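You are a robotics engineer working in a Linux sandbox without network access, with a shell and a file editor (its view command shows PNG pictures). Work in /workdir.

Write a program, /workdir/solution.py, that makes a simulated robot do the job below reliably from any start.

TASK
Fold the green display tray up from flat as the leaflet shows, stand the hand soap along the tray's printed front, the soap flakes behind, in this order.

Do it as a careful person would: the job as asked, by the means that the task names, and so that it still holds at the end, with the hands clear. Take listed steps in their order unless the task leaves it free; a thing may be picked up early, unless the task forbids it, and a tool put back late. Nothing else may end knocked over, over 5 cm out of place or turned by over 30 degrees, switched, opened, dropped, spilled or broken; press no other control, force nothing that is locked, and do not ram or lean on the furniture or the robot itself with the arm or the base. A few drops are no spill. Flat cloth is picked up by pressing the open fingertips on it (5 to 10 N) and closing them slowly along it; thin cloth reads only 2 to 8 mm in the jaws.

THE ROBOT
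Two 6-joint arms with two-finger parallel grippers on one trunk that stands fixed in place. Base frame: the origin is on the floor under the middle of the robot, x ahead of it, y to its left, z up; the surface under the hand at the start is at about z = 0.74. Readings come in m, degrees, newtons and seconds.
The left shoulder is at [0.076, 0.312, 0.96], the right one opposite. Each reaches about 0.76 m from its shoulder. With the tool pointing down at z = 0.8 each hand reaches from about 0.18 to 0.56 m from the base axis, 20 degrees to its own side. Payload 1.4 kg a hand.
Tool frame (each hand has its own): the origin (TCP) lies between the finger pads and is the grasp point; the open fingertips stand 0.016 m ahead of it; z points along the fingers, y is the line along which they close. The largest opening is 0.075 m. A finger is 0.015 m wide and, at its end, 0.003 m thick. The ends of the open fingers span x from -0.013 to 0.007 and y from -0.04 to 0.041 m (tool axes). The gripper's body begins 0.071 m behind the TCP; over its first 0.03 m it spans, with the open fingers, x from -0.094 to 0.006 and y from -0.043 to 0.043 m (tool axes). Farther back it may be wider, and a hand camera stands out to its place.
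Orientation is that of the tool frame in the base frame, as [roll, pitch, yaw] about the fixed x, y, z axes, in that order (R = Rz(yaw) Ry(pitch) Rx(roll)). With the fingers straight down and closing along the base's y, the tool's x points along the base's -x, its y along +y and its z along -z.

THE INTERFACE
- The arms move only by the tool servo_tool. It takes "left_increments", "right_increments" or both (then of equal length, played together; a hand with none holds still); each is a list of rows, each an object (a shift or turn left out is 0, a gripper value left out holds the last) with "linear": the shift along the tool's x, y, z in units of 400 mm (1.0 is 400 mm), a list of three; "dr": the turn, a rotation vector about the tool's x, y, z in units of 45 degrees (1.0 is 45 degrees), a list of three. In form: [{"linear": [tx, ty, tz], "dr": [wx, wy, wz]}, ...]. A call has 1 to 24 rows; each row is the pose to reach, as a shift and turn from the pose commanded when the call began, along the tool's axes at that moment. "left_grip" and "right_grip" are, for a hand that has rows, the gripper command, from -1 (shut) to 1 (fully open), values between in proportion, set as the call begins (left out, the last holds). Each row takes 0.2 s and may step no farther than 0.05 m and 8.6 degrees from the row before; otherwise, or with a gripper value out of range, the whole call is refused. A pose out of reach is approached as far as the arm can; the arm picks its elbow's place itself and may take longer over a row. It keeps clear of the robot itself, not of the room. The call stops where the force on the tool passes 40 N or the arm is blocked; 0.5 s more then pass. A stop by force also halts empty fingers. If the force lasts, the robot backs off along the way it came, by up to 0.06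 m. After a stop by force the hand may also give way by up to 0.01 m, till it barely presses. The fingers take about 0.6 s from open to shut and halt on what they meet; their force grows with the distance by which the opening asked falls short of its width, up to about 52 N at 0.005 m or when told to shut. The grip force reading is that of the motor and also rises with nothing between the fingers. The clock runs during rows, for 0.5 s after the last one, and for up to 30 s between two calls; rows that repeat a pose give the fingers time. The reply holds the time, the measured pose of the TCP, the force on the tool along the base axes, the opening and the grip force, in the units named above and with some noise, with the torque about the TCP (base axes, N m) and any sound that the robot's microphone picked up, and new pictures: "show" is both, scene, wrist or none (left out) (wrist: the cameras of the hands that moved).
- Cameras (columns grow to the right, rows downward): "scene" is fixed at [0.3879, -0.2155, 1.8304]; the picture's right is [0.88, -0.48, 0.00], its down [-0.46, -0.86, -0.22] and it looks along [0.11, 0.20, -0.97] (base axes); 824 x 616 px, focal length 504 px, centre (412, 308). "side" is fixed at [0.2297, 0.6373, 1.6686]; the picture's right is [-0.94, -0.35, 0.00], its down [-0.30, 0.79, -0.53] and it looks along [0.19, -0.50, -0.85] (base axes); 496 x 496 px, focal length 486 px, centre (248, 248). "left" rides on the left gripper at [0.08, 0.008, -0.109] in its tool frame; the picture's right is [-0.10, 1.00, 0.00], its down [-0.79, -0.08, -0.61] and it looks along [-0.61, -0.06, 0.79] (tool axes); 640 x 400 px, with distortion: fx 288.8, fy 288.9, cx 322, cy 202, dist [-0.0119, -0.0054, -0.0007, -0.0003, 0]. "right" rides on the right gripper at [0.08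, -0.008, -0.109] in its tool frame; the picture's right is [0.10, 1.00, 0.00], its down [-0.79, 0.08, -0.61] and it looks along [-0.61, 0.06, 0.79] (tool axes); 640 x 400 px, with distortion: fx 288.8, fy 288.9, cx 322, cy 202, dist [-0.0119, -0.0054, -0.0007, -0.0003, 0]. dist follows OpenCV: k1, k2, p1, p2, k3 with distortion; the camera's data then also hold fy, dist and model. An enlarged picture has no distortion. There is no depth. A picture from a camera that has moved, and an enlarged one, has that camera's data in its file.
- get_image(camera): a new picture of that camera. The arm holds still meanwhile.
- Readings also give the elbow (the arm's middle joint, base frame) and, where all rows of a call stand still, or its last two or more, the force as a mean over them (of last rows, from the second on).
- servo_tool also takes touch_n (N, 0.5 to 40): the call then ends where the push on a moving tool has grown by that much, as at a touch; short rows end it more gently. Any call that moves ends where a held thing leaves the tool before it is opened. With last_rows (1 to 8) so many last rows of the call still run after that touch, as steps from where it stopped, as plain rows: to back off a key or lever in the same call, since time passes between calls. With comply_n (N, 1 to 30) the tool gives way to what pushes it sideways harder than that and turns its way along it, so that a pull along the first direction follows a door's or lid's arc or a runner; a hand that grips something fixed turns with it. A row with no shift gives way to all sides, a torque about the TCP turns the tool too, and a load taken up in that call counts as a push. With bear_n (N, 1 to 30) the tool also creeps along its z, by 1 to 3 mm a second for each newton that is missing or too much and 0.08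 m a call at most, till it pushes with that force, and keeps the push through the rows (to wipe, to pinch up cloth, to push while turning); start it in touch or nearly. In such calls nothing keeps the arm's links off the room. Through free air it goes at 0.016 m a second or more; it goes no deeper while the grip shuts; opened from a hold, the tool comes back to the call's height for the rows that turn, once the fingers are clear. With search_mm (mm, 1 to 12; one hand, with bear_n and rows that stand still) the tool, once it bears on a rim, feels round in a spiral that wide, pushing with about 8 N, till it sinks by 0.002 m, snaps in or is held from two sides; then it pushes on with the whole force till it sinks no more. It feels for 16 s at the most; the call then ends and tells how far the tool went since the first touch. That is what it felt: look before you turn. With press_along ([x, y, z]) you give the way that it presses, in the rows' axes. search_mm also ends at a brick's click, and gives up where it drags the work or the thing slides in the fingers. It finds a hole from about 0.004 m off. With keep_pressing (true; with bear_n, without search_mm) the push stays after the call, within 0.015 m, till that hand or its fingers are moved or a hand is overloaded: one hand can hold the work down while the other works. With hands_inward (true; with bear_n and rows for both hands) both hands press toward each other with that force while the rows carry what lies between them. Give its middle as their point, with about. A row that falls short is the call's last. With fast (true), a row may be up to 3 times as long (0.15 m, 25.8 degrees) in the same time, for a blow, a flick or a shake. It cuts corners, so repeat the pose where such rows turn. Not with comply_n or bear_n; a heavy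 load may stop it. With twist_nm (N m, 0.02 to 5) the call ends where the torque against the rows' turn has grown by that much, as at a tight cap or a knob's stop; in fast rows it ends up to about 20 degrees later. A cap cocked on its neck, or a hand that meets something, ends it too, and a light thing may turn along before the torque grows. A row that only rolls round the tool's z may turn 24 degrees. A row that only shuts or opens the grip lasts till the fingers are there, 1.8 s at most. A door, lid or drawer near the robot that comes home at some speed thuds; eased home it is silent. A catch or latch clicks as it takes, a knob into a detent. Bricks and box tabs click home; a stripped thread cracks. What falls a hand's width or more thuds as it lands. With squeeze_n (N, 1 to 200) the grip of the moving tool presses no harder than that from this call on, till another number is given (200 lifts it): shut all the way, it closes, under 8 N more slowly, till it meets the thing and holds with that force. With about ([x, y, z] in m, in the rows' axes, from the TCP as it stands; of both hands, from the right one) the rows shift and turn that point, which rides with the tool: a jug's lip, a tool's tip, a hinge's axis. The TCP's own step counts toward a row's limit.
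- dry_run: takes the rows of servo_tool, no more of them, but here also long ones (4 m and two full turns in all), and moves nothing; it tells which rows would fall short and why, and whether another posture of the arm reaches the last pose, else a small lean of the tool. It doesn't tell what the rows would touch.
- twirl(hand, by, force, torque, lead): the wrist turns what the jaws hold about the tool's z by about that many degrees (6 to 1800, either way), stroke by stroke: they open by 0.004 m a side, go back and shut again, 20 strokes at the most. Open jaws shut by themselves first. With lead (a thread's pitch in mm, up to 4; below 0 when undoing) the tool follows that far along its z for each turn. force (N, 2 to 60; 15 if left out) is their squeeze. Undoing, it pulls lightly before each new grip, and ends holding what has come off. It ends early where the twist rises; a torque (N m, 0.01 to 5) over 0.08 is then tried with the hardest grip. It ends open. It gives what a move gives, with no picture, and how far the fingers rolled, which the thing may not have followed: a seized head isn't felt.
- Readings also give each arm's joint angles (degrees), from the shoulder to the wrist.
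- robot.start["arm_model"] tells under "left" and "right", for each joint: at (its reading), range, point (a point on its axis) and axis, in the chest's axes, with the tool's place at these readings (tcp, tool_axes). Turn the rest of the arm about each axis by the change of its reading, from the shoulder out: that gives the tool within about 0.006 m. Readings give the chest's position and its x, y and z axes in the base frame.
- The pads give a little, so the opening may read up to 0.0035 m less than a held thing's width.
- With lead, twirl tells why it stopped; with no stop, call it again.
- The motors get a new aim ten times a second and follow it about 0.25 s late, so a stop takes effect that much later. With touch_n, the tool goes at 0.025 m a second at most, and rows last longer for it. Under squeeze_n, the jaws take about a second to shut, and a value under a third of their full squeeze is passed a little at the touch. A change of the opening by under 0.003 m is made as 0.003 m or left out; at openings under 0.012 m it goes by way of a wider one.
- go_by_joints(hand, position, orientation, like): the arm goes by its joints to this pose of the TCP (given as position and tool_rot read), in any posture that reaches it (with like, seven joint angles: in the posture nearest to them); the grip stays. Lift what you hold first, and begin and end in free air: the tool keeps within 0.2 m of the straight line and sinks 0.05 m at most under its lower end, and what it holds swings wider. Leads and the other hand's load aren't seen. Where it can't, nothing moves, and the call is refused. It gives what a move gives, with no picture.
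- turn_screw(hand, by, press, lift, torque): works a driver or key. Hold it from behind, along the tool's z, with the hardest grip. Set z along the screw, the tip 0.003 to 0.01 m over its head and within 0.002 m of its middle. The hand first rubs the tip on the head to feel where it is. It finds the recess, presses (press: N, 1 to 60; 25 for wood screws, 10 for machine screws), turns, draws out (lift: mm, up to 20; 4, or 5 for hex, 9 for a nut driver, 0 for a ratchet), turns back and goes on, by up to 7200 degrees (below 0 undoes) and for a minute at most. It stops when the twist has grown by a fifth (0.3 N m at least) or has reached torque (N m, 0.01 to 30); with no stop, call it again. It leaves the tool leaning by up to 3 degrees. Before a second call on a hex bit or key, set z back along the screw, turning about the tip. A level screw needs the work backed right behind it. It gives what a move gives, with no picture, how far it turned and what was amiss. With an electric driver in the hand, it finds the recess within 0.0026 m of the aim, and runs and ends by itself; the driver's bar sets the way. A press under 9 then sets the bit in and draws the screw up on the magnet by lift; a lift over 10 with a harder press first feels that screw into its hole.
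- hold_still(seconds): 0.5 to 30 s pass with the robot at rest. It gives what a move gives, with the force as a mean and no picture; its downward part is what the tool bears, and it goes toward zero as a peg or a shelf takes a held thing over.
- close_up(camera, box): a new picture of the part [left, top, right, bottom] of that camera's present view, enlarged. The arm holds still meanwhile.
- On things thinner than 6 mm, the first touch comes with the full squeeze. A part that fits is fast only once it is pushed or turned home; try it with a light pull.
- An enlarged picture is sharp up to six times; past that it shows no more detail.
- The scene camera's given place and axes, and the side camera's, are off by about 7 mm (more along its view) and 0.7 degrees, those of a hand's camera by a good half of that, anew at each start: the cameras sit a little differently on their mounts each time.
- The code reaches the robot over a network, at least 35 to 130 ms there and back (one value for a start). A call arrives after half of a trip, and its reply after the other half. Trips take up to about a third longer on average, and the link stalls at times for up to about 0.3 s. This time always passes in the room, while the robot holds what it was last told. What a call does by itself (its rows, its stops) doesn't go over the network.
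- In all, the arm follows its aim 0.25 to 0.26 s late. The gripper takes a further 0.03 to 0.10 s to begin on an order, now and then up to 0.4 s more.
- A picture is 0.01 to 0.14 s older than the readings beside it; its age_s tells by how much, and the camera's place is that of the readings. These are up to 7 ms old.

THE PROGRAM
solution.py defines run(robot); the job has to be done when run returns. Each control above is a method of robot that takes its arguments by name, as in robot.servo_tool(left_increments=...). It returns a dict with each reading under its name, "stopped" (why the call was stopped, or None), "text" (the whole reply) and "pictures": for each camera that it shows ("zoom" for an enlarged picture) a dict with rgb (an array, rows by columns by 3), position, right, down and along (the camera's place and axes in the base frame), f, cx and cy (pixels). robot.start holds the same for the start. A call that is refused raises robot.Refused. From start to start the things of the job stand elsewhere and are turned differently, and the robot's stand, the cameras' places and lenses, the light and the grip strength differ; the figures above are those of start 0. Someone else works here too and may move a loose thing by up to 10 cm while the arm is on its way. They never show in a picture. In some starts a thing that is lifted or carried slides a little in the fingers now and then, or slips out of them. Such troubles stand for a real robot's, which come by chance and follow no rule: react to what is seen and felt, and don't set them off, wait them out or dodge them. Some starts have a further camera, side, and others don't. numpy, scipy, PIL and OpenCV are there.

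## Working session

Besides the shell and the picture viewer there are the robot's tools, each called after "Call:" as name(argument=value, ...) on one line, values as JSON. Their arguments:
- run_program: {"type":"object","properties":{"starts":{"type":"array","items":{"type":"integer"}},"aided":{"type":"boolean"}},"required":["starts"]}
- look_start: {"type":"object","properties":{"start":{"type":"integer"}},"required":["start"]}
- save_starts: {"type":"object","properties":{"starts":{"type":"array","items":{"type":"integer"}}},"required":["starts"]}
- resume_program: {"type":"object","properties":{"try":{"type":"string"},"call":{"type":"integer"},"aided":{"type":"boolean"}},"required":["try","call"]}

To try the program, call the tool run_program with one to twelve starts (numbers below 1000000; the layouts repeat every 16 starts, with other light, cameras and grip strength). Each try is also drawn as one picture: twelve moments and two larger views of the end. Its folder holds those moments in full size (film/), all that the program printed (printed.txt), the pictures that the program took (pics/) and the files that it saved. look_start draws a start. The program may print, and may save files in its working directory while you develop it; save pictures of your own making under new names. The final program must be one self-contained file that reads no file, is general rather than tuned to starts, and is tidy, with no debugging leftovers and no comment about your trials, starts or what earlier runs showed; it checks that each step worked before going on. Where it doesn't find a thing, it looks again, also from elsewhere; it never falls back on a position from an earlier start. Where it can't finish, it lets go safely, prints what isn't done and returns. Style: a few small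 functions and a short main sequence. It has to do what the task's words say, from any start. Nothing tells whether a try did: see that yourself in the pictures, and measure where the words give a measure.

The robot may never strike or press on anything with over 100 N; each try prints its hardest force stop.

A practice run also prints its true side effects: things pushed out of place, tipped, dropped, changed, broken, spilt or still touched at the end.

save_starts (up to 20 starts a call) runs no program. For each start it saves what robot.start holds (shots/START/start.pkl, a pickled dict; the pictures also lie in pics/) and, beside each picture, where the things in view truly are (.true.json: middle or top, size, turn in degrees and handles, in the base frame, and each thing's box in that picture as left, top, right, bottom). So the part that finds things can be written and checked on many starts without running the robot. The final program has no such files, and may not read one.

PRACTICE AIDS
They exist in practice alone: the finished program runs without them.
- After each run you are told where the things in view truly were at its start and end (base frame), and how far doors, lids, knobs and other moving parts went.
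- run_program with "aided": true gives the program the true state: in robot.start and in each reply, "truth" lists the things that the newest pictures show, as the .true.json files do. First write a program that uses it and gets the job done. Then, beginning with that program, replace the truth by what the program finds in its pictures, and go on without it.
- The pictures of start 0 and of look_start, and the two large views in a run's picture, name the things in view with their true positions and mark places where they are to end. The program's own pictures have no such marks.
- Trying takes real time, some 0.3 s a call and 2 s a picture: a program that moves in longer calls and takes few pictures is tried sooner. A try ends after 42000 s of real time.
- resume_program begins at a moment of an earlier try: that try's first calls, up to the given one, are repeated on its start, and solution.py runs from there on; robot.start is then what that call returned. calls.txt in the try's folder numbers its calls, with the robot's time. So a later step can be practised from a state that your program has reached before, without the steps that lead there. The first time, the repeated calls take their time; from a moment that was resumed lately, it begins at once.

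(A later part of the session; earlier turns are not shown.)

```bash
cd /workdir && cat src/e_tray.py src/h_fold.py
```

```text
# ---------------------------------------------------------------- the things

class Tray:
    """Where the tray was seen (x, y, yaw), its hinge angles, and the angles that the last work should have left."""

    kind = 'tray'

    def __init__(self, place):
        self.place, self.angles = np.array(place, float), np.zeros(len(FLAPS))
        self.hoped, self.front, self.pressed = {}, None, set()

    @property
    def T(self):
        return on_table(*self.place)

    def __getitem__(self, flap):
        return self.angles[FLAPS.index(flap)]

    def faces(self):
        return np.array([apply(P, corners) for P, corners in zip(self.T @ panel_poses(self.angles), CORNERS)])

    def corners(self):
        return self.faces().reshape(-1, 3)

    def outline(self, picture):
        """The rim points of the green faces that show against something else, and their pixel normals."""
        poses = inv(picture.T) @ self.T @ panel_poses(self.angles)
        facing = -np.sign((poses[:, :3, 2] * poses[:, :3, 3]).sum(1)) * CARD / 2
        flat = np.c_[RIM[:, :2], facing[RIM_PANEL], np.ones(len(RIM))]

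        def seen(shift):
            return np.einsum('nij,nj->ni', poses[RIM_PANEL, :3], flat + np.c_[shift, np.zeros((len(RIM), 2))])

        def green(pixels):
            rays, hit = picture.rays(pixels), np.zeros(len(pixels), bool)
            for k, (P, corners) in enumerate(zip(poses, CORNERS)):
                eye, local = inv(P)[:3, 3], rays @ P[:3, :3]
                depth = (facing[k] - eye[2]) / (local[:, 2] + 1e-12)
                at = eye[:2] + depth[:, None] * local[:, :2]
                holes = [inside(slot, at) for slot in SLOTS] if k == 0 else [False]
                hit |= inside(corners[:, :2], at) & (depth > 0) & ~np.any(holes, 0)
            return hit

        out = 1e-4 * RIM[:, 2:]
        pixels = picture.project(seen(0 * out))
        normals = (picture.project(seen(out[:, ::-1] * (1, -1))) - pixels)[:, ::-1] * (1, -1)
        normals /= np.linalg.norm(normals, axis=1, keepdims=True) + 1e-12
        normals *= np.sign(((picture.project(seen(out)) - pixels) * normals).sum(1))[:, None]
        keep = ((seen(0 * out)[:, 2] > 0.03) & ~green(pixels + normals) & ~green(pixels + 3 * normals)
                & green(pixels - 3 * normals))
        return lambda: np.einsum('nij,nj->ni', (self.T @ panel_poses(self.angles))[RIM_PANEL[keep], :3],
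                                 flat[keep]), normals[keep]


SIZES = {'soap': np.array([0.062, 0.052, 0.080]), 'flakes': np.array([0.094, 0.056, 0.125])}
COUNTS = {'soap': 3, 'flakes': 2}


class Box:
    """A box's kind and the pose of its middle, which rides with its holder: a hand, the tray or nothing."""

    def __init__(self, kind, T):
        self.kind, self.size = kind, SIZES[kind]
        self.holder, self.base, self.shift = None, T, np.zeros(6)

    @property
    def local(self):
        return nudged(self.base, self.shift)

    @property
    def T(self):
        return self.holder.T @ self.local if self.holder else self.local

    def give_to(self, holder, T=None):
        T = self.T if T is None else T
        self.holder, self.base, self.shift = holder, inv(holder.T) @ T if holder else T, np.zeros(6)

    def corners(self):
        return apply(self.T, cuboid(*[(-0.5, 0.5)] * 3) * self.size)

    def faces(self):
        return self.corners()[[(0, 1, 3, 2), (4, 5, 7, 6), (0, 1, 5, 4), (2, 3, 7, 6), (0, 2, 6, 4), (1, 3, 7, 5)],]

    def outline(self, picture):
        hull = cv2.convexHull(picture.pixels(self.corners()).astype(np.float32), returnPoints=False).ravel()
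        return chain_outline(picture, self.corners, np.c_[hull, np.roll(hull, -1)], 14)


def standing(kind, x, y, yaw):
    return raised(on_table(x, y, yaw), SIZES[kind][2] / 2)


class Fingers:
    """The outline of a hand's fingers, which shows where its camera truly sits."""

    kind = 'fingers'
    PROFILE = np.array([(5, 22.8, -46), (5, 15.5, -28.7), (5, 8.3, -11.4), (5, 5.9, 2.1), (5, 3.5, 15.7),
                        (5, 0.6, 15.7), (-7.5, 0.9, 16), (-21.1, 0.9, 0), (-33.8, 0.9, -20)]) / 1000

    def __init__(self, arm):
        self.arm = arm

    def outline(self, picture):
        corners = np.vstack([(self.PROFILE + picture.width / 2 * Y) * (1, s, 1) for s in SIGNS])
        n = len(self.PROFILE)
        path = [(k + 1, k) for k in range(n - 1)] + [(n + k, n + k + 1) for k in range(n - 1)]

        def placed():
            return apply(picture.T @ inv(self.arm.eye), corners)

        finger = np.median(sample(picture.light, picture.pixels(placed()[[1, n + 1]] * 0.6 + placed()[[8, n + 8]] * 0.4)))
        picture.levels[self.kind], picture.masks[self.kind] = -picture.light, picture.light < 1.4 * finger + 0.08
        return chain_outline(picture, placed, path, 6)


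# ---------------------------------------------------------------- making room

def wall_place(world):
    """Where the long walls are raised: aslant, so that one hand can lean far to both sides."""
    x = max(0.37, world.edge + 0.11)
    return np.array([x, 0, np.copysign(30 + 250 * (x - 0.37), world.tray.place[2])])


def end_place(world):
    return np.array([max(0.38, world.edge + 0.075), 0, 0])


def free_of_work(world, route):
    """How far each spot of the table is from where the tray goes along a route and the hands work on it."""
    tray, taken = world.tray, np.zeros(GRID.shape[:2], np.uint8)
    outline = apply(inv(tray.T), tray.corners()) * (1.15, 1.08, 1)
    places = [tray.place] + route
    areas = [np.vstack([apply(on_table(*(a + (b - a) * s)), outline) for s in (k / 4, k / 4 + 0.25)])
             for a, b in zip(places, places[1:]) for k in range(4)]
    areas += [apply(on_table(*place), cuboid((-0.19, 0.19), (-0.2, 0.2), [0])) for place in route]
    areas += [apply(on_table(*route[-1]), cuboid((-0.12, 0.15), (-0.45, 0.45), [0]))]
    for area in areas:
        cv2.fillConvexPoly(taken, cv2.convexHull(np.c_[cells(area)[::-1]].astype(np.int32)), 1)
    return depth_in(1 - taken)


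def ready(world, *route):
    """Make room for the work at some places; tells whether the tray stands at the first, else moves it there."""
    tray = world.tray
    walls = [side for side in (-1, 1) if tray['wall', side] > 60]
    route = list(route) if walls else [np.r_[route[0][:2], tray.place[2]], *route]
    free = free_of_work(world, route)
    while in_the_way := [box for box in world.boxes if free[cells(box.corners())].min() == 0]:
        if not any(move_aside(world, box, free - 0.01) for box in sorted(in_the_way, key=lambda box: box.T[0, 3])):
            raise Trouble('the boxes cannot be moved out of the way')
    if (np.abs(tray.place - route[0]) < ((0.015, 0.025, 4) if len(route) == 1 else (0.025, 0.025, 8))).all():
        return True
    if walls:
        pull_by_wall(world, walls, route[0])
    else:
        drag(world, route[0])


def approach(world, arm, T, grip):
    arm.go(T, grip=grip)
    peek(world, [arm], world.tray)


def pin(arm, T, force):
    arm.settle(raised(T, 0.015), 0.002)
    arm.glide(T, (T, -force * Z), pace=(0.005, 6))


def unpin(arm, height):
    T = arm.target
    arm.glide((T, 0), (raised(T, height), 0))


def drag(world, goal):
    """Press two fingertips on the flat blank and slide it to a goal; this cannot turn it."""
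    tray, sides = world.tray, sorted(SIGNS, key=lambda side: -side * (world.tray.place[2] + goal[2]))
    for pitch, side in itertools.product((0, 10, 20), sides):
        arm, touch = world.arms[side], astride(pose(rot(Z, 90), (-0.02, 0.04 * side, 0)), 1, 0, CARD, 0, 0, pitch)
        if can_reach(arm, [tray.T @ touch, raised(tray.T @ touch, 0.08), on_table(*goal) @ touch]):
            break
    else:
        raise Trouble('the tray is out of reach')
    arm.other.travel(ASIDE)
    approach(world, arm, raised(tray.T @ touch, 0.08), grip=OPEN)
    pin(arm, tray.T @ touch, 12)
    pull = (on_table(*goal) - tray.T)[:3, 3]
    arm.glide(on_table(*goal) @ touch, push=-12 * Z + 4 * pull / max(np.linalg.norm(pull), 0.02), pace=(0.01, 4))
    tray.place = goal.copy()
    unpin(arm, 0.06)


# ---------------------------------------------------------------- the long walls

def sprung_back(angle):
    """The angle at which a crease comes to rest after it was bent this far."""
    return 0.7 * (angle - 13)


def stroke(arm, hinge, way, span, top):
    """Pin the card with one fingertip, catch the flap's edge with the other and rock the hand to bend the crease."""
    gap, inward = span + 0.003, -4 * hinge[:3, 0]

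    def at(lean, width=gap, x=-0.0065):
        return astride(hinge, way, x, 0, lean, -width / 2)

    level = at(-2, OPEN, -0.011)
    arm.glide(raised(level, 0.012), grip=OPEN)
    arm.settle(within=0.002)
    arm.contact = np.array([0, -way * 0.012, TIP])
    arm.glide(level, (level, -6 * Z), pace=(0.004, 6))
    arm.glide(at((-2, -2.7, -1.4)[arm.slips % 3]), hold=4, grip=gap, squeeze_n=30)
    arm.glide(push=inward - 20 * Z)
    arm.glide(hold=5, grip=0.04, squeeze_n=14)
    arm.glide(at(top / 2), (at(top), inward - 16 * Z), pace=(0.02, 2))
    arm.slips = arm.slips + 1 if arm.width < 0.042 else 0
    arm.robot.hold_still(seconds=5)
    arm.glide(at(8, OPEN, -0.011), push=-14 * Z, pace=(0.02, 4), grip=OPEN, squeeze_n=200)
    arm.glide((level, -3 * Z), (raised(level, 0.012), 0))
    arm.contact = TIP * Z


def most_lean(arm, at, limit):
    """The largest lean, up to a limit of either sign, for which the arm reaches at(lean) clear of the trunk."""
    return next((lean for lean in np.linspace(limit, 0, 11) if can_reach(arm, [at(lean)])), 0)


def wall_hinge(arm, side):
    """Where an arm works on a wall's crease, in the tray frame, and the way that keeps its camera outside."""
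    return pose(np.c_[side * X, side * Y, Z], (side * HALF_WIDTH, 0.06 * arm.side, CARD)), arm.side * side


def grip_wall(arm, hinge, way, angle, lean):
    """Slip a finger under a wall that has begun to rise and shut the hand on its faces; tells at what radius."""
    edge = WALL * np.array([cosd(angle), sind(angle)])
    depth = min(0.018, edge[1] / cosd(lean))
    x, z = edge + depth * np.array([sind(lean), -cosd(lean)])
    near = min(0.03, depth * cosd(angle - lean) / sind(angle - lean) + 0.008)
    under = astride(hinge, way, x + 0.012, z, lean, 0.025)
    arm.glide(under @ pose(p=-(depth + 0.012) * Z), grip=0.05)
    arm.settle(within=0.002)
    arm.glide(under, pace=(0.008, 6))
    arm.glide(astride(hinge, way, x + 0.002, z, lean, near / 2), grip=near, hold=2)
    arm.glide(hold=4, grip=0, squeeze_n=45)
    if not 0.001 < arm.width < 0.005:
        raise Trouble('a wall was not gripped')
    return WALL - depth


def let_wall_go(arm):
    arm.glide(arm.T, push=0, grip=0.05, squeeze_n=200, hold=2)
    arm.glide(arm.target @ pose(p=-0.04 * Z))


def pull_by_wall(world, walls, goal):
    """Pinch a standing wall and slide and turn the tray to a goal."""
    tray, sides = world.tray, sorted(SIGNS, key=lambda side: -side * (world.tray.place[2] + goal[2]))
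    for side, wall in itertools.product(sides, walls):
        arm = world.arms[side]
        frame, way = wall_hinge(arm, wall)
        hold = astride(frame, way, 0, WALL - 0.018)
        if can_reach(arm, [tray.T @ hold, raised(tray.T @ hold, 0.06), on_table(*goal) @ hold]):
            break
    else:
        raise Trouble('the tray is out of reach')
    arm.other.travel(ASIDE)
    approach(world, arm, raised(tray.T @ hold, 0.06), grip=OPEN)
    grip_wall(arm, tray.T @ frame, way, tray['wall', wall], 0)
    arm.glide(tray.T @ hold, on_table(*goal) @ hold, push=-2 * Z, pace=(0.01, 4))
    tray.place = goal.copy()
    let_wall_go(arm)


def wall_is_up(tray, side):
    return tray['wall', side] > (70 if max(tray['ear', side, end] for end in SIGNS) > EAR_IN else 78)


def rocking_room(arm, tray, side):
    """How far a hand can rock inward over a wall's crease."""
    frame, way = wall_hinge(arm, side)
    return most_lean(arm, lambda lean: astride(tray.T @ frame, way, -0.0065, 0, lean, -WALL / 2), 45)


def raise_wall(world):
    """Bend the handier long wall up till a finger fits under it; then pinch it and roll it well past upright."""
    tray, place = world.tray, wall_place(world)
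    if not ready(world, place, end_place(world)):
        return
    arm = world.arms[np.sign(place[2])]
    side = max((side for side in (-1, 1) if not wall_is_up(tray, side)),
               key=lambda side: max(tray['wall', side], 10) + min(rocking_room(arm, tray, side), 40))
    angle, (frame, way) = tray['wall', side], wall_hinge(arm, side)
    out = most_lean(arm, lambda lean: astride(tray.T @ frame, way, 0.065, 0.03, lean, 0.025), -20)
    arm.other.travel(ASIDE)
    approach(world, arm, astride(tray.T @ frame, way, 0.02, 0.075), grip=OPEN)
    top = rocking_room(arm, tray, side)
    if angle - out < (50 if sprung_back(angle + top) > angle + 4 else 40):
        tray.hoped = {('wall', side): max(sprung_back(angle + top), angle + 4)}
        return stroke(arm, tray.T @ frame, way, WALL, top)
    tray.hoped, out = {('wall', side): 84}, max(out, min(0, angle - 55))
    radius = grip_wall(arm, tray.T @ frame, way, angle, out)

    def at(lean):
        return astride(tray.T @ frame, way, -radius * sind(lean), radius * cosd(lean), lean)

    arm.glide(at(out), push=-4 * Z, hold=3)
    tray.place = place
    top = most_lean(arm, at, 50 if angle < 65 else 55)
    arm.glide(at(out), push=-2 * Z)
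    arm.glide(*map(at, np.linspace(out, top, 9)), push=-9 * Z, pace=(0.01, 7))
    arm.robot.hold_still(seconds=15)
    arm.glide(*map(at, np.linspace(top, -3, 9)), push=-3 * Z)
    let_wall_go(arm)


# ---------------------------------------------------------------- the ears and the ends

EAR_IN = 65     # degrees from which an ear counts as folded


def end_frame(tray, end, across, along=HALF_LENGTH, z=0.0):
    return tray.T @ pose(np.c_[end * Y, -end * X, Z], (across, end * along, z))


def hold_floor(world, end, back, force):
    """Pin the floor with the other hand's shut fingers, `back` from the middle and leaning away from an end."""
    def at(z):
        return astride(end_frame(world.tray, end, -0.02, -back), end, 0, z, 25)

    arm = world.arms[-end]
    arm.other.travel(ASIDE)
    approach(world, arm, at(0.09), grip=0)
    pin(arm, at(CARD), force)
    return arm


def fold_ear(world, arm, side, end):
    """Sweep an ear inward with one finger and pinch it flat against its wall."""
    tray = world.tray

    def at(x, y, z=0.026, width=0.045):
        hinge = tray.T @ pose(np.c_[side * X, side * Y, Z], (side * HALF_WIDTH, end * y, 0))
        return astride(hinge, side * end, WALL * cosd(tray['wall', side]) + x, z, 0, -width / 2, 38)

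    arm.go(at(0.022, 0.15, 0.065), 0.1 if abs(arm.T[1, 3] - tray.place[1]) < 0.2 else CLEAR, grip=0.045)
    arm.settle(within=0.003)
    out, tray.hoped['ear', side, end] = WALL * cosd(tray['wall', side]), 88
    arm.glide(at(0.022, 0.15), at(-0.012, 0.15), at(-0.027, 0.132), at(-0.03, 0.105), at(-0.024, 0.072), pace=(0.01, 6))
    arm.glide(at(-out, 0.072, width=0), hold=5, grip=0, squeeze_n=25)
    note('  ear', arm.width)
    pinched = arm.width
    arm.glide(at(-out - 0.068, 0.072, width=0.068), grip=0.068, squeeze_n=200, pace=(0.012, 6))
    arm.glide(raised(arm.target, 0.05))
    if pinched < 0.005:
        raise Trouble('an ear was missed')


def fold_ears(world, end):
    if ready(world, end_place(world)):
        holder = hold_floor(world, end, 0.045, 13)
        for side in SIGNS[::-1]:
            if world.tray['ear', side, end] < EAR_IN:
                fold_ear(world, holder.other, side, end)
        unpin(holder, 0.07)


def close_end(world, end):
    """Crease an end flap till a finger fits under it; then roll it over the ears and lock it."""
    tray, arm = world.tray, world.arms[end]
    if not ready(world, end_place(world)):
        return
    holder = hold_floor(world, end, 0.01, 16)
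    if tray.faces()[1 + FLAPS.index(('inner', end)), :, 2].max() < TABLE + 0.012:
        hinge = end_frame(tray, end, -0.003, INNER_HINGE, CARD)
        arm.go(astride(hinge, end, 0.02, 0.04), grip=OPEN)
        top = most_lean(arm, lambda lean: astride(hinge, end, -0.0065, 0, lean, -WALL / 2), 40)
        tray.hoped = {('inner', end): sprung_back(tray['inner', end] + top)}
        stroke(arm, hinge, end, FLAP_END - INNER_HINGE, top)
        unpin(holder, 0.07)
    else:
        tray.hoped = {(crease, end): 90 for crease in ('outer', 'top', 'inner')}
        tray.pressed.discard(end)
        (shove_end if tray['outer', end] > 30 else roll_end)(arm, tray, end)
        lock_end(holder, tray, end)


def finger_at(tray, end, x, z, lean, across=38, push=(0, 0), width=0):
    """A hand leaning outward with its lower fingertip at millimetres from an end's lower crease, and its push."""
    hinge = end_frame(tray, end, across / 1000)
    return astride(hinge, end, x / 1000, z / 1000, -lean, width / 2000, -across / 5), hinge[:3, :3] @ (push[0], 0, push[1])


def roll_end(arm, tray, end):
    """Plough under an end flap, carry it up and over, and stay pressing on its top."""
    def through(*points, pace):
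        arm.glide(*[finger_at(tray, end, *point) for point in points], pace=(pace, 6))

    arm.go(finger_at(tray, end, 128, 30, 44, 0)[0], grip=0)
    arm.settle(within=0.002)
    through((125, 3, 44, 0, (0, -1)), (103, 3, 44, 0, (-3, -1)), pace=0.008)
    through((96, 25, 44, 0), (76, 52, 46, 12), (41, 71, 54, 25), (3, 76, 65, 38, (-2, 0)), pace=0.01)
    through((-8, 68, 72, 38, (-5, -2)), (-13, 62, 72, 38, (-5, -6)), (-13, 54, 72, 38, (-4, -16)), pace=0.005)


def shove_end(arm, tray, end):
    """Push a flap that has sprung back curled upright with one finger, and stay pressing on its top with the other."""
    def at(x, z, lean, push=(0, 0)):
        return finger_at(tray, end, x, z, lean, 38, push, 36)

    arm.go(at(95, 35, 55)[0], grip=0.036)
    arm.settle(within=0.002)
    arm.glide(at(45, 30, 62), at(15, 37, 68, (-2, 0)), at(1, 37, 68, (-3, 0)), pace=(0.008, 6))
    arm.glide(at(1, 22, 68, (-3, -12)), pace=(0.005, 6))


def lock_end(arm, tray, end):
    """Pinch the inner wall to the outer, little by little, till its tabs find their slots; the other hand presses them home."""
    hinge, presser = end_frame(tray, end, -0.02), arm.other

    def at(x, z, width, lean=0):
        return astride(hinge, end, x / 1000, z / 1000, lean, width / 2000, 35)

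    def press(force):
        presser.glide(finger_at(tray, end, -13, 54, 72, 38, (-3, -force)), hold=2)

    unpin(arm, 0.07)
    arm.glide(at(-15, 100, 54, 14), at(20, 85, 54, 12), pace=(0.015, 6), grip=0.054)
    arm.settle(within=0.002)
    presser.glide(push=hinge[:3, :3] @ (-3, 0, -10))
    arm.glide(at(20, 40, 54, 4), at(18, 18, 54), pace=(0.008, 6))
    if arm.lag[2] > 0.015:
        raise Trouble('the fingers did not get round an end')
    arm.clicks = presser.clicks = 0
    for x, z, width in ((10, 14, 38), (5, 12, 24), (1.5, 12, 18)):
        arm.glide(at(x, z, width), grip=width / 1000, pace=(0.004, 6), hold=2)
    if presser.width > 0.005:
        presser.glide(finger_at(tray, end, 20, 45, 72, width=36), finger_at(tray, end, 20, 70, 72))
        presser.glide(finger_at(tray, end, -13, 68, 72), grip=0, hold=3)
    press(7)
    for force, width in itertools.product((16, 22), np.arange(12.2, 5, -0.8)):
        arm.glide(at(1.5, 12, 10), grip=width / 1000, hold=4)
        press(force)
        arm.glide(grip=0.017, hold=1)
        if arm.clicks + presser.clicks:
            break
    press(22)
    note('  lock', force, width, arm.clicks + presser.clicks)
    presser.glide(finger_at(tray, end, -13, 62, 72), finger_at(tray, end, 10, 80, 65), finger_at(tray, end, 70, 110, 45))
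    arm.glide(at(20, 16, 75), grip=OPEN, squeeze_n=200, hold=2)
    arm.glide(at(20, 85, 75, 8))


def press_home(world, end):
    """Press on the inner edge of a closed end's top, so that its tabs go all the way in."""
    def at(z, force=0):
        return finger_at(tray, end, -14, z, 45, 0, (0, -force))

    tray, arm = world.tray, world.arms[end]
    if ready(world, end_place(world)):
        approach(world, arm, at(120)[0], grip=OPEN)
        arm.glide(at(75), grip=0)
        arm.settle(within=0.002)
        arm.glide(at(54), at(52, 18), at(54), at(100), pace=(0.007, 6))
        tray.pressed.add(end)
```

```bash
cd /workdir && cat src/g_boxes.py src/i_main.py dev/dbg.py dev/mock2.py
```

```text
# ---------------------------------------------------------------- moving boxes

SQUEEZE, GRIP_DEPTH = 18, 0.023
WEIGHTS = {'soap': 1.2, 'flakes': 2.2}
TRUNK = 0.15    # no part of a hand may come nearer to the robot than this x


def astride(hinge, way, x, z, lean=0.0, finger=0.0, pitch=0.0):
    """The tool closing across a hinge (x outward), leaning inward and pitched toward its camera.

    The point between the fingertips that is `finger` outward of their middle comes to lie at x and z.
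    """
    R = rot(Y, -lean) @ rot(X, -way * pitch) @ np.c_[way * Y, way * X, -Z]
    return hinge @ pose(R, (x, 0, z) - R @ (0, way * finger, TIP))


def can_reach(arm, poses, things=(), width=OPEN):
    """Whether the arm reaches all these poses clear of the trunk, of the table and of these things."""
    for T in poses:
        q, miss = arm.posture(T)
        if miss > 0.001:
            return False
        fingers, hand = arm.parts(q, width)[:2], arm.parts(q)[2:6]
        if (np.vstack(hand)[:, [0, 2]] < (TRUNK, TABLE + 0.02)).any():
            return False
        if things and (clearance(fingers, things) < 0.003 or clearance(hand, things) < 0.012):
            return False
    return True


class Grasp:
    """A way to take a box from above. One that leans across the jaws tilts the box as they shut."""

    def __init__(self, box, turn, pitch, lean):
        self.box, self.turn, self.pitch, self.lean = box, turn, pitch, lean
        self.width = box.size[1] if turn % 180 else box.size[0]
        self.cost = abs(pitch) + 6 * abs(lean) + 25 * (self.width > box.size[1])
        self.hold = astride(pose(rot(Z, turn)), 1, 0, box.size[2] / 2 - GRIP_DEPTH, 0, 0, pitch)

    def at(self, back=0.0):
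        x, z = self.lean / 8000 - back * sind(self.lean), back * cosd(self.lean) - abs(self.lean) / 10000
        frame = self.box.T @ pose(rot(Z, self.turn))
        return astride(frame, 1, x, self.box.size[2] / 2 - GRIP_DEPTH + z, self.lean, 0, self.pitch)


def grasps(world, box):
    """The arms and grasps that can take a box where it stands, the nearer arm and the most upright grasps first."""
    choices = itertools.product((90, -90, 0, 180), (0, 15, 30, 45, 55, 65, -15, -30), (0, 8, -8))
    choices = sorted((Grasp(box, *choice) for choice in choices), key=lambda grasp: grasp.cost)
    for side in sorted(SIGNS, key=lambda side: -side * box.T[1, 3]):
        arm = world.arms[side]
        for grasp in choices:
            if grasp.width < OPEN - 0.01 and can_reach(arm, [grasp.at(), grasp.at(0.05)], world.things_but(box)):
                yield arm, grasp


def rise_needed(parts, things):
    """By how much some parts have to be lifted to be well clear of the table and of these things."""
    for rise in np.arange(-0.15, 0.2, 0.005):
        if np.vstack(parts)[:, 2].min() + rise > TABLE + 0.02 and clearance([p + rise * Z for p in parts], things) > 0.02:
            break
    return rise


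def hover(world, box, goal):
    """A box's pose above a goal, clear of what stands round it."""
    corners = apply(goal @ inv(box.T), box.corners())
    return raised(goal, rise_needed([corners], world.things_but(box)))


def can_put(world, arm, grasp, goal):
    poses = [T @ grasp.hold for T in (goal, hover(world, grasp.box, goal))]
    return can_reach(arm, poses, world.things_but(grasp.box), grasp.width + 0.014)


def take(world, arm, grasp):
    box = grasp.box
    arm.other.travel(ASIDE)
    arm.go(grasp.at(0.055), grip=OPEN)
    peek(world, [arm], box)
    arm.settle(grasp.at(0.035))
    arm.glide(grasp.at(), pace=(0.008, 6))
    if np.linalg.norm(arm.lag) > 0.008:
        raise Trouble('the fingers did not get round a box')
    arm.glide(hold=5, grip=0, squeeze_n=SQUEEZE)
    note('  grip', grasp.turn, grasp.pitch, grasp.lean, arm.width)
    if abs(arm.width - grasp.width) > 0.005:
        raise Trouble('a box was not gripped squarely')
    box.give_to(arm, arm.T @ inv(grasp.hold))
    arm.load = WEIGHTS[box.kind]


def carry(world, arm, box, goal):
    """Take the held box to above a goal, no higher than the things on the way ask for."""
    things, T = world.things_but(box), hover(world, box, goal) @ inv(box.local)
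    start, end = arm.aim + arm.offset, arm.posture(T, lever=0.05)[0]
    way, heights = [start + (end - start) * s for s in np.linspace(0, 1, 15)], []
    for q in way:
        tool = arm.chain(q)[0]
        parts = arm.parts(q)[:6] + [apply(tool @ inv(arm.T), box.corners())]
        heights.append(tool[2, 3] - TABLE + rise_needed(parts, things))
    heights = [max(heights[max(k - 1, 0):k + 2]) for k in range(len(way))]
    arm.swing(*arm.lifted(start, heights[0])[1:], *[arm.lifted(q, h)[-1] for q, h in zip(way, heights)], end)


def steer(arm, box, goal, **options):
    """Move the held box to a pose."""
    if arm.width < box.size[1] - 0.008:
        raise Trouble('a box slipped from the fingers')
    arm.glide(goal @ inv(box.local), **options)


def release(arm, box, holder):
    box.give_to(holder)
    arm.load, T = 0, arm.target
    arm.glide(hold=2, grip=min(arm.width + 0.016, OPEN), squeeze_n=200)
    arm.swing(*arm.lifted(arm.aim + arm.offset, T[2, 3] - TABLE + 0.055)[1:])


def set_down(world, arm, box, goal):
    """Stand the held box on the table."""
    carry(world, arm, box, goal)
    with contextlib.suppress(Trouble):
        peek(world, [arm], box)
    steer(arm, box, raised(goal, -0.002), pace=(0.005, 4))
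    release(arm, box, None)
    box.give_to(None, goal)


def free_spots(world, arm, box, free=None):
    """Poses on the open table for a box, with its long side toward the arm, the handiest first.

    With `free`, each cell's distance from the work, they lie near the box; without it, near the tray.
    """
    near = box.T[:3, 3]
    if free is None:
        free, near = gaps(GRID, world.tray) - 0.05, (0.45, 0.25 * arm.side, TABLE)
    radius = np.linalg.norm(box.size[:2]) / 2
    outward = GRID[..., :2] - arm.points[0, :2]
    reach = np.linalg.norm(outward, axis=-1)
    space = np.min([gaps(GRID, other) for other in world.things_but(box)], 0)
    spare = np.minimum.reduce([world.room - 0.012, free, space - 0.03]) - radius
    cost = (np.linalg.norm(GRID - near, axis=-1) / 3 + 3 * np.maximum(np.abs(reach - 0.37) - 0.08, 0)
            - 2 * np.minimum(spare, 0.02) + 10 * (spare < 0))
    for _ in range(6):
        k = np.unravel_index(cost.argmin(), cost.shape)
        if spare[k] >= 0:
            yield standing(box.kind, *GRID[k][:2], np.degrees(np.arctan2(*outward[k][::-1])))
        cost[np.linalg.norm(GRID - GRID[k], axis=-1) < 0.04] += 1


def move_aside(world, box, free=None):
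    """Stand a box where it is out of the way and easy to take again; tells whether there was a way to."""
    for arm, grasp in itertools.islice(grasps(world, box), 12):
        for spot, turn in itertools.product(free_spots(world, arm, box, free), (0, 180)):
            if can_put(world, arm, grasp, spot @ pose(rot(Z, turn))):
                note('  aside', box.kind, box.T[:2, 3], spot[:2, 3])
                take(world, arm, grasp)
                set_down(world, arm, box, spot @ pose(rot(Z, turn)))
                return True
    return False


def turn_box(world, box):
    """Draw one end of a far box that stands broadside round with a finger's pad; tells whether there was a way to."""
    arm, others = world.arms[1 if box.T[1, 3] > 0 else -1], world.things_but(box)
    along, across = apply(inv(box.T), arm.points[0])[:2]
    foot = pose(rot(Z, np.copysign(90, -across)), -box.size[2] / 2 * Z)     # x away from the arm, y along the box

    def at(way, x, y):
        hinge = box.T @ foot @ pose(rot(Z, 90 + 28 * way), (x, way * (y - box.size[0] / 2), 0))
        return astride(hinge, 1, 0, 0.05, 0, -way * OPEN / 2, 55)

    def turned(way):
        return apply(box.T @ foot @ pose(rot(Z, -45 * way), way * 0.09 * Y) @ inv(box.T @ foot), box.corners())

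    def merit(way):
        return np.minimum(world.room[cells(turned(way))], 0.03).mean() - 0.08 * way * along * np.sign(across)

    for way in sorted(SIGNS, key=merit, reverse=True):
        start, end = at(way, -0.015, -0.02), at(way, -0.05, 0.13)
        if clearance([turned(way)], others) > 0.01 and can_reach(arm, [raised(start, 0.09), start, end], others):
            arm.other.travel(ASIDE)
            arm.go(raised(start, 0.09), grip=OPEN)
            peek(world, [arm], box)
            arm.settle(at(way, -0.015, -0.02), 0.002)
            arm.glide(at(way, -0.015, 0.008), at(way, -0.05, 0.13), at(way, -0.07, 0.115), pace=(0.006, 6))
            world.boxes.remove(box)
            return True
    return False


# ---------------------------------------------------------------- filling the tray

# Each berth, in millimetres toward the front and along the tray: where the box passes its neighbours' tops,
# where it passes the walls' tops, and where it is pushed to.
SHELF = {'soap': [((26, -61), (26, -61), (36, -71)), ((26, 4), (26, -2), (36, -8)), ((26, 67), (26, 59), (36, 65))],
         'flakes': [((-32, 45), (-24, 45), (-28, 55)), ((-32, -53), (-24, -45), (-28, -50))]}


def berth(tray, kind, k, stage=-1):
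    """Where a box belongs: the soap along the front, the flakes behind."""
    x, y = np.array(SHELF[kind][k][stage]) / 1000
    return tray.T @ pose(rot(Z, 90), (x * tray.front, y, CARD + SIZES[kind][2] / 2))


def in_berth(world, kind, k):
    """The box that stands in a berth, if there is one."""
    goal = berth(world.tray, kind, k)
    for box in world.boxes:
        if box.kind == kind and apart(box.T, goal)[0] < 0.015 and abs(wrap(yaw_of(box.T) - yaw_of(goal), 180)) < 10:
            return box


def stand_in_tray(world, kind, k):
    """Put the nearest free box of a kind into a berth; one that cannot go there in one move is brought nearer."""
    tray, placed = world.tray, [in_berth(world, kind, j) for j in range(COUNTS[kind])]
    boxes = [box for box in world.boxes if box.kind == kind and box not in placed]
    for box in sorted(boxes, key=lambda box: apart(box.T, tray.T)[0]):
        for (arm, grasp), turn in itertools.product(itertools.islice(grasps(world, box), 12), (0, 180)):
            if can_put(world, arm, grasp, berth(tray, kind, k, 1) @ pose(rot(Z, turn))):
                take(world, arm, grasp)
                return lower_in(world, arm, box, lambda stage: berth(tray, kind, k, stage) @ pose(rot(Z, turn)))
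        if move_aside(world, box):
            return
    if not any(turn_box(world, box) for box in boxes):
        raise Trouble(f'no more {kind} can be found and taken')


def lower_in(world, arm, box, goal):
    """While the other hand watches, lower the held box well clear of its neighbours and the walls; then push it up to them."""
    def lower(stage, height):
        steer(arm, box, raised(goal(stage), height), pace=(0.006, 4))
        note('  lag', (arm.lag * 1000).round(1))
        if arm.lag[2] > 0.008:
            raise Trouble('a box caught on the way into the tray')
        arm.settle(within=0.002)

    carry(world, arm, box, goal(0))
    aim_camera(arm.other, raised(world.tray.T, 0.06)[:3, 3] - 0.04 * arm.side * Y, 95, 52, 0.45)
    peek(world, [arm, arm.other], world.tray, box)
    steer(arm, box, hover(world, box, goal(0)))
    lower(0, WALL + 0.009)
    lower(1, WALL + 0.007)
    peek(world, [arm, arm.other], world.tray, box)
    lower(1, WALL + 0.005)
    lower(1, 0.005)
    steer(arm, box, raised(goal(2), 0.003), pace=(0.003, 4))
    steer(arm, box, raised(goal(2), -0.003), pace=(0.003, 4))
    release(arm, box, world.tray)
    box.give_to(world.tray, blend(goal(2), goal(1), 0.2))


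# ---------------------------------------------------------------- the job

TRIES = 20


def walls_are_up(world):
    return all(wall_is_up(world.tray, side) for side in SIGNS)


def front_is_known(world):
    return world.tray.front


def ears_are_in(world, end):
    return all(world.tray['ear', side, end] > EAR_IN for side in SIGNS)


def end_is_closed(world, end):
    return world.tray['outer', end] > 80 and world.tray['top', end] + world.tray['inner', end] > 155


def end_is_home(world, end):
    return end in world.tray.pressed


JOB = [('raise the long walls', walls_are_up, raise_wall),
       ('find the printed front', front_is_known, find_front),
       ('fold the left ears in', ears_are_in, fold_ears, 1),
       ('fold the right ears in', ears_are_in, fold_ears, -1),
       ('roll the left end over', end_is_closed, close_end, 1),
       ('press the left end home', end_is_home, press_home, 1),
       ('roll the right end over', end_is_closed, close_end, -1),
       ('press the right end home', end_is_home, press_home, -1)]
JOB += [(f'stand {kind} box {k + 1} in the tray', in_berth, stand_in_tray, kind, k)
        for kind, count in COUNTS.items() for k in range(count)]


def let_go(world, arm):
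    """Stand a box that is still held on the table, open the hand and lift it off the work."""
    arm.contact = TIP * Z
    for box in [box for box in world.boxes if box.holder is arm]:
        spot = next(free_spots(world, arm, box), None)
        if arm.width > box.size[1] - 0.008 and spot is not None:
            flip = 180 * (abs(wrap(yaw_of(spot) - yaw_of(box.T))) > 90)
            set_down(world, arm, box, spot @ pose(rot(Z, flip)))
        else:
            world.boxes.remove(box)
    arm.load = 0
    arm.swing(arm.q, grip=min(arm.width + 0.02, OPEN), squeeze_n=200, hold=2)
    back = arm.solve(arm.T @ pose(p=-0.04 * Z), arm.q, lever=0.05)[0]
    arm.swing(*arm.lifted(back, 0.1))


def attempt(world, step, *arguments):
    """Carry out a step; tells whether it went without trouble. After trouble both hands let go."""
    try:
        step(world, *arguments)
        return True
    except (Trouble, world.robot.Refused) as trouble:
        print('Trouble:', trouble)
    arms = [] if step is let_go else world.arms_in_turn()
    for _ in range(3):
        arms = [arm for arm in arms if not attempt(world, let_go, arm)]
    return False


def next_step(world):
    return next((entry for entry in JOB if not entry[1](world, *entry[3:])), None)


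def work(world):
    """Look the work over and do the first thing that is not done, until all is or one thing will not go."""
    tries = dict.fromkeys(JOB, 0)
    while any(attempt(world, survey) for _ in range(2)) and (entry := next_step(world)) and tries[entry] < TRIES:
        tries[entry] += 1
        note('==', entry[0])
        attempt(world, *entry[2:])


def run(robot):
    world = World(robot)
    for arm in world.arms.values():
        arm.get_in_step()
    if any(attempt(world, explore) for _ in range(4)):
        work(world)
    undone = JOB[JOB.index(next_step(world)):] if next_step(world) else []
    print('Not done: ' + '; '.join(entry[0] for entry in undone) if undone else 'The tray is folded and filled.')


np.set_printoptions(precision=4, suppress=True, linewidth=200)
import pickle,os,time
HANDS=('left','right'); SIDE={'left':1,'right':-1}
import builtins
LOG=[True]
def print(*a,**k):
    if RECORD:
        with open('log.txt','a') as f: builtins.print(*a,file=f)
    if not RECORD or str(a[0]).startswith(('Not done','The tray is')): builtins.print(*a,**k)
def note(*a): print(*a)
def ints(v): return ','.join('%d'%round(x) for x in v)
def tr(r):
    t=r['truth']; return t['things'] if isinstance(t,dict) else t
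def true_place(t):
    x=[x for x in t if x['name']=='green display tray'][0]
    return [*x['centre'][:2],(x['yaw']+180)%180-90]
def true_boxes(t):
    return [Box(k,pose(rot(Z,x['yaw']),x['centre'])) for x in t if x['name'].endswith('box') for k in ['soap' if 'hand' in x['name'] else 'flakes']]
def box_error(b,B):
    t=min([c for c in B if c.kind==b.kind] or [b],key=lambda c:apart(c.T,b.T)[0])
    return np.r_[(b.T-t.T)[:3,3]*1000,wrap(yaw_of(b.T)-yaw_of(t.T),180)].round(1)
def record(n,name,k,r):
    if not RECORD: return
    if isinstance(r,dict):
        r=dict(r); P=r['pictures']={c:dict(p) for c,p in r.get('pictures',{}).items()}
        for c,p in P.items(): cv2.imwrite('c%03d.png'%n,np.asarray(p.pop('rgb'),np.uint8)[...,::-1])
    with open('replies.pkl','ab') as f: pickle.dump((n,name,k,r),f)
RECORD=True
class Counted:
    def __init__(s,robot,n=0): s.__dict__.update(r=robot,n=n,start=robot.start,Refused=robot.Refused,truth={},last=None)
    def __getattr__(s,name):
        f=getattr(s.r,name)
        def call(**k):
            s.n+=1
            try: r=f(**k)
            except s.Refused as e: record(s.n,name,k,str(e)); raise
            record(s.n,name,k,r)
            if r.get('truth'):
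                s.last=tr(r)
                for x in s.last:
                    if not x['name'].endswith('box'): s.truth[x['name']]=x
            return r
        return call
def flapname(n,front):
    w=n.split()[3:]; s={'front':front,'back':-front}; e={'left':-front,'right':front}
    if w[0] in s: return ('wall',s[w[0]])
    if w[-1]=='ear': return ('ear',s[w[1]],e[w[0]])
    return ({'outer':'outer','wall':'top','inner':'inner'}[w[1]],e[w[0]])
def short(f): return f[0][0].upper()+''.join('+' if k>0 else '-' for k in f[1:])
def true_tray(world):
    t=world.robot.truth; x=t.get('green display tray')
    if not x: return None
    y=x['yaw']+90; ref=world.tray.place[2]; T=Tray([*x['centre'][:2],ref+wrap(y-ref,180)]); T.front=-1 if abs(wrap(y-ref))<90 else 1
    for x in t.values():
        if 'now' in x: T.angles[FLAPS.index(flapname(x['name'],T.front))]=x['now']
    return T
def state(world):
    t,T=world.tray,true_tray(world); s='%.3f,%.3f,%.0f'%tuple(t.place)
    if T: s+=' err %.0f,%.0f,%.1f'%tuple((t.place-T.place)*(1000,1000,1))
    for f in FLAPS:
        if abs(t[f])>=3 or T and abs(T[f])>=3: s+=' %s%.0f'%(short(f),t[f])+('/%.0f'%T[f] if T else '')
    return s
def save(world,tag):
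    if not RECORD: return
    st=dict(n=world.robot.n,world={k:v for k,v in world.__dict__.items() if k!='robot'})
    robots=[a.__dict__.pop('robot') for a in world.arms.values()]; rep=[a.__dict__.pop('reply',None) for a in world.arms.values()]
    pickle.dump(st,open(tag+'.pkl','wb'))
    for a,r,q in zip(world.arms.values(),robots,rep): a.robot,a.reply=r,q
class Un(pickle.Unpickler):
    def find_class(s,m,n): return globals()[n] if n in('Arm','Tray','Box') else super().find_class(m,n)
def restore(robot,path):
    st=Un(open('/workdir/runs/'+path+'.pkl','rb')).load(); w=World.__new__(World); w.__dict__.update(st['world']); w.robot=Counted(robot,st['n'])
    for a in w.arms.values(): a.robot=w.robot; a.__dict__.setdefault('slips',0)
    return w
import sys,types
_m=sys.modules['solmod']=types.ModuleType('solmod')
for _c in (Arm,Tray,Box): _c.__module__='solmod'; setattr(_m,_c.__name__,_c)
_survey,_peek,_fit,_run,_explore,_steer=survey,peek,fit,run,explore,steer
T0=time.time()
def survey(world):
    save(world,'pre%d'%world.robot.n); n=world.robot.n
    _survey(world); B=true_boxes(world.robot.last or [])
    print('[%d] %ds'%(n,time.time()-T0),state(world),*[b.kind[0]+str(box_error(b,B)) for b in world.boxes if B and b.holder])
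def explore(world):
    _explore(world); print('edge %.3f'%world.edge,*[b.kind[0]+str(b.T[:2,3].round(2)) for b in world.boxes]); world.robot.n
SHARE=0
def fit(*a):
    global SHARE
    SHARE=_fit(*a); return SHARE
def peek(world,arms,*things):
    arm=arms[0]
    n=world.robot.n+1; p0=world.tray.place.copy(); b0=[t.shift.copy() for t in things if t.kind!='tray']
    try: return _peek(world,arms,*things)
    finally:
        d=(apply(arm.T,TIP*Z)-apply(arm.chain(arm.reading+arm.usual_offset)[0],TIP*Z))*1000
        print('  pk',n,arm.name[0],'%.2f'%SHARE,'tip',ints(d),*(['T',ints((world.tray.place-p0)*(1000,1000,1))] if world.tray in things else []),*[t.kind[0]+' '+ints((t.shift-b)*np.repeat([1000,1],3)) for t,b in zip([t for t in things if t.kind!='tray'],b0)])
RESUME=None
def run(robot):
    if RESUME: return work(restore(robot,RESUME))
    RECORD and pickle.dump(robot.start,open('start.pkl','wb')); _run(Counted(robot))
MAXT=[5]; MAXN=1400
_attempt,_next_step=attempt,next_step
class Enough(Exception): pass
def attempt(world,step,*a):
    if MAXT[0]<=0 and step not in (let_go,survey) or world.robot.__dict__.get('n',0)>MAXN: raise Enough
    ok=_attempt(world,step,*a)
    if not ok and step is not let_go: MAXT[0]-=1
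    return ok
_run2=run
def run(robot):
    try: _run2(robot)
    except Enough: print('Not done: cut off by the development cap')
exec(open('/workdir/dev/lay.py').read().split("if __name__")[0])
EDGES={0:(.33,.68,-.66),1:(.135,.72,-.67),2:(.17,.64,-.7),3:(.23,.6,-.78),4:(.24,.63,-.75),5:(.32,.73,-.63),6:(.21,.72,-.68),7:(.19,.63,-.75),8:(.23,.75,-.65),9:(.2,.75,-.62),10:(.18,.75,-.62),11:(.25,.75,-.65),12:(.18,.6,-.78),13:(.29,.64,-.7),14:(.22,.65,-.72),15:(.28,.65,-.72)}
LOG=[]; W=None; CUR=['']
def play(self,steps,hold=1,grip=None,**o):
    if grip is not None: self.width=max(grip,0.002) if not (o.get('squeeze_n')==SQUEEZE) else GW[0]
    if o.get('squeeze_n')==25: self.width=0.008
    for q,p in steps:
        self.command(q,p); self.reading=self.aim
        P=self.parts(); loose=[b for b in W.boxes if b.holder is not self and not(b is GW[1])]
        if loose:
            c=clearance(P,loose)
            if c<0.012 and 'stand' not in CUR[0] or c<0.002: HITS.setdefault(CUR[0],[]).append(round(c,3))
        x=np.vstack(P[2:5]); x=x[np.abs(x[:,1])<0.47]
        if len(x) and x[:,0].min()<0.14: HITS.setdefault('trunk '+CUR[0],[]).append(round(x[:,0].min(),3))
Arm.play=play; GW=[0,None]
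_take=take
def take(world,arm,grasp): GW[:]=grasp.width,grasp.box; LOG.append('%s%s(%d,%d,%d)'%(grasp.box.kind[0],arm.name[0].upper(),grasp.turn,grasp.pitch,grasp.lean)); _take(world,arm,grasp)
_turn=turn_box
def turn_box(world,box):
    GW[1]=box; ok=_turn(world,box)
    if ok:
        arm=world.arms[1 if box.T[1,3]>0 else -1]; way=np.sign(arm.T[1,3]-box.T[1,3]); LOG.append('TURN%d'%way)
        d=box.T[:3,0]*np.sign(box.T[1,0]); box.give_to(None,standing(box.kind,*(box.T[:2,3]+way*.09*d[:2]),yaw_of(box.T)-way*TURN)); world.boxes.append(box)
    return ok
TURN=float(os.environ.get('TURN',40))
def peek(*a): pass
Arm.lag=property(lambda s:np.zeros(3))
def note(*a):
    if a[0]=='==': CUR[0]=a[1]
    if a[0]=='  aside': LOG.append('%s>%s'%(a[2].round(2),a[3].round(2)))
def survey(world):
    t=world.tray; CUR[0]='survey'
    for f,v in t.hoped.items(): t.angles[FLAPS.index(f)]=v
    t.hoped={}
    for arm in world.arms.values(): aim_camera(arm,t.T[:3,3],100,45,0.42)
    GW[1]=None
def find_front(world): world.tray.front=FRONT
JOB[1]=JOB[1][:2]+(find_front,)
class Rb(Fake):
    Refused=ZeroDivisionError
    def hold_still(s,**k): pass
attempt=_attempt
for n in map(int,sys.argv[1:]):
    t0=time.time(); L=layout(n); W=World(Rb(n)); HITS={}; LOG.clear()
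    for a in W.arms.values(): a.reading=a.aim=ASIDE.copy()
    W.tray.place[:]=true_place(L); W.boxes=true_boxes(L); e,l,r=EDGES[n]
    x=[x for x in L if 'tray' in x['name']][0]; FRONT=-1 if abs(wrap(x['yaw']+90))<90 else 1
    W.edge=e; W.room=depth_in((GRID[...,0]>e)&(GRID[...,1]<l)&(GRID[...,1]>r)&~((GRID[...,0]>e+0.42)&(np.abs(GRID[...,1])<0.3)))
    work(W); s=next_step(W)
    print(n,'front',FRONT,'OK' if not s else 'FAIL '+s[0],'%ds'%(time.time()-t0),*LOG,{k:float(min(v)) for k,v in HITS.items()},flush=True)
```

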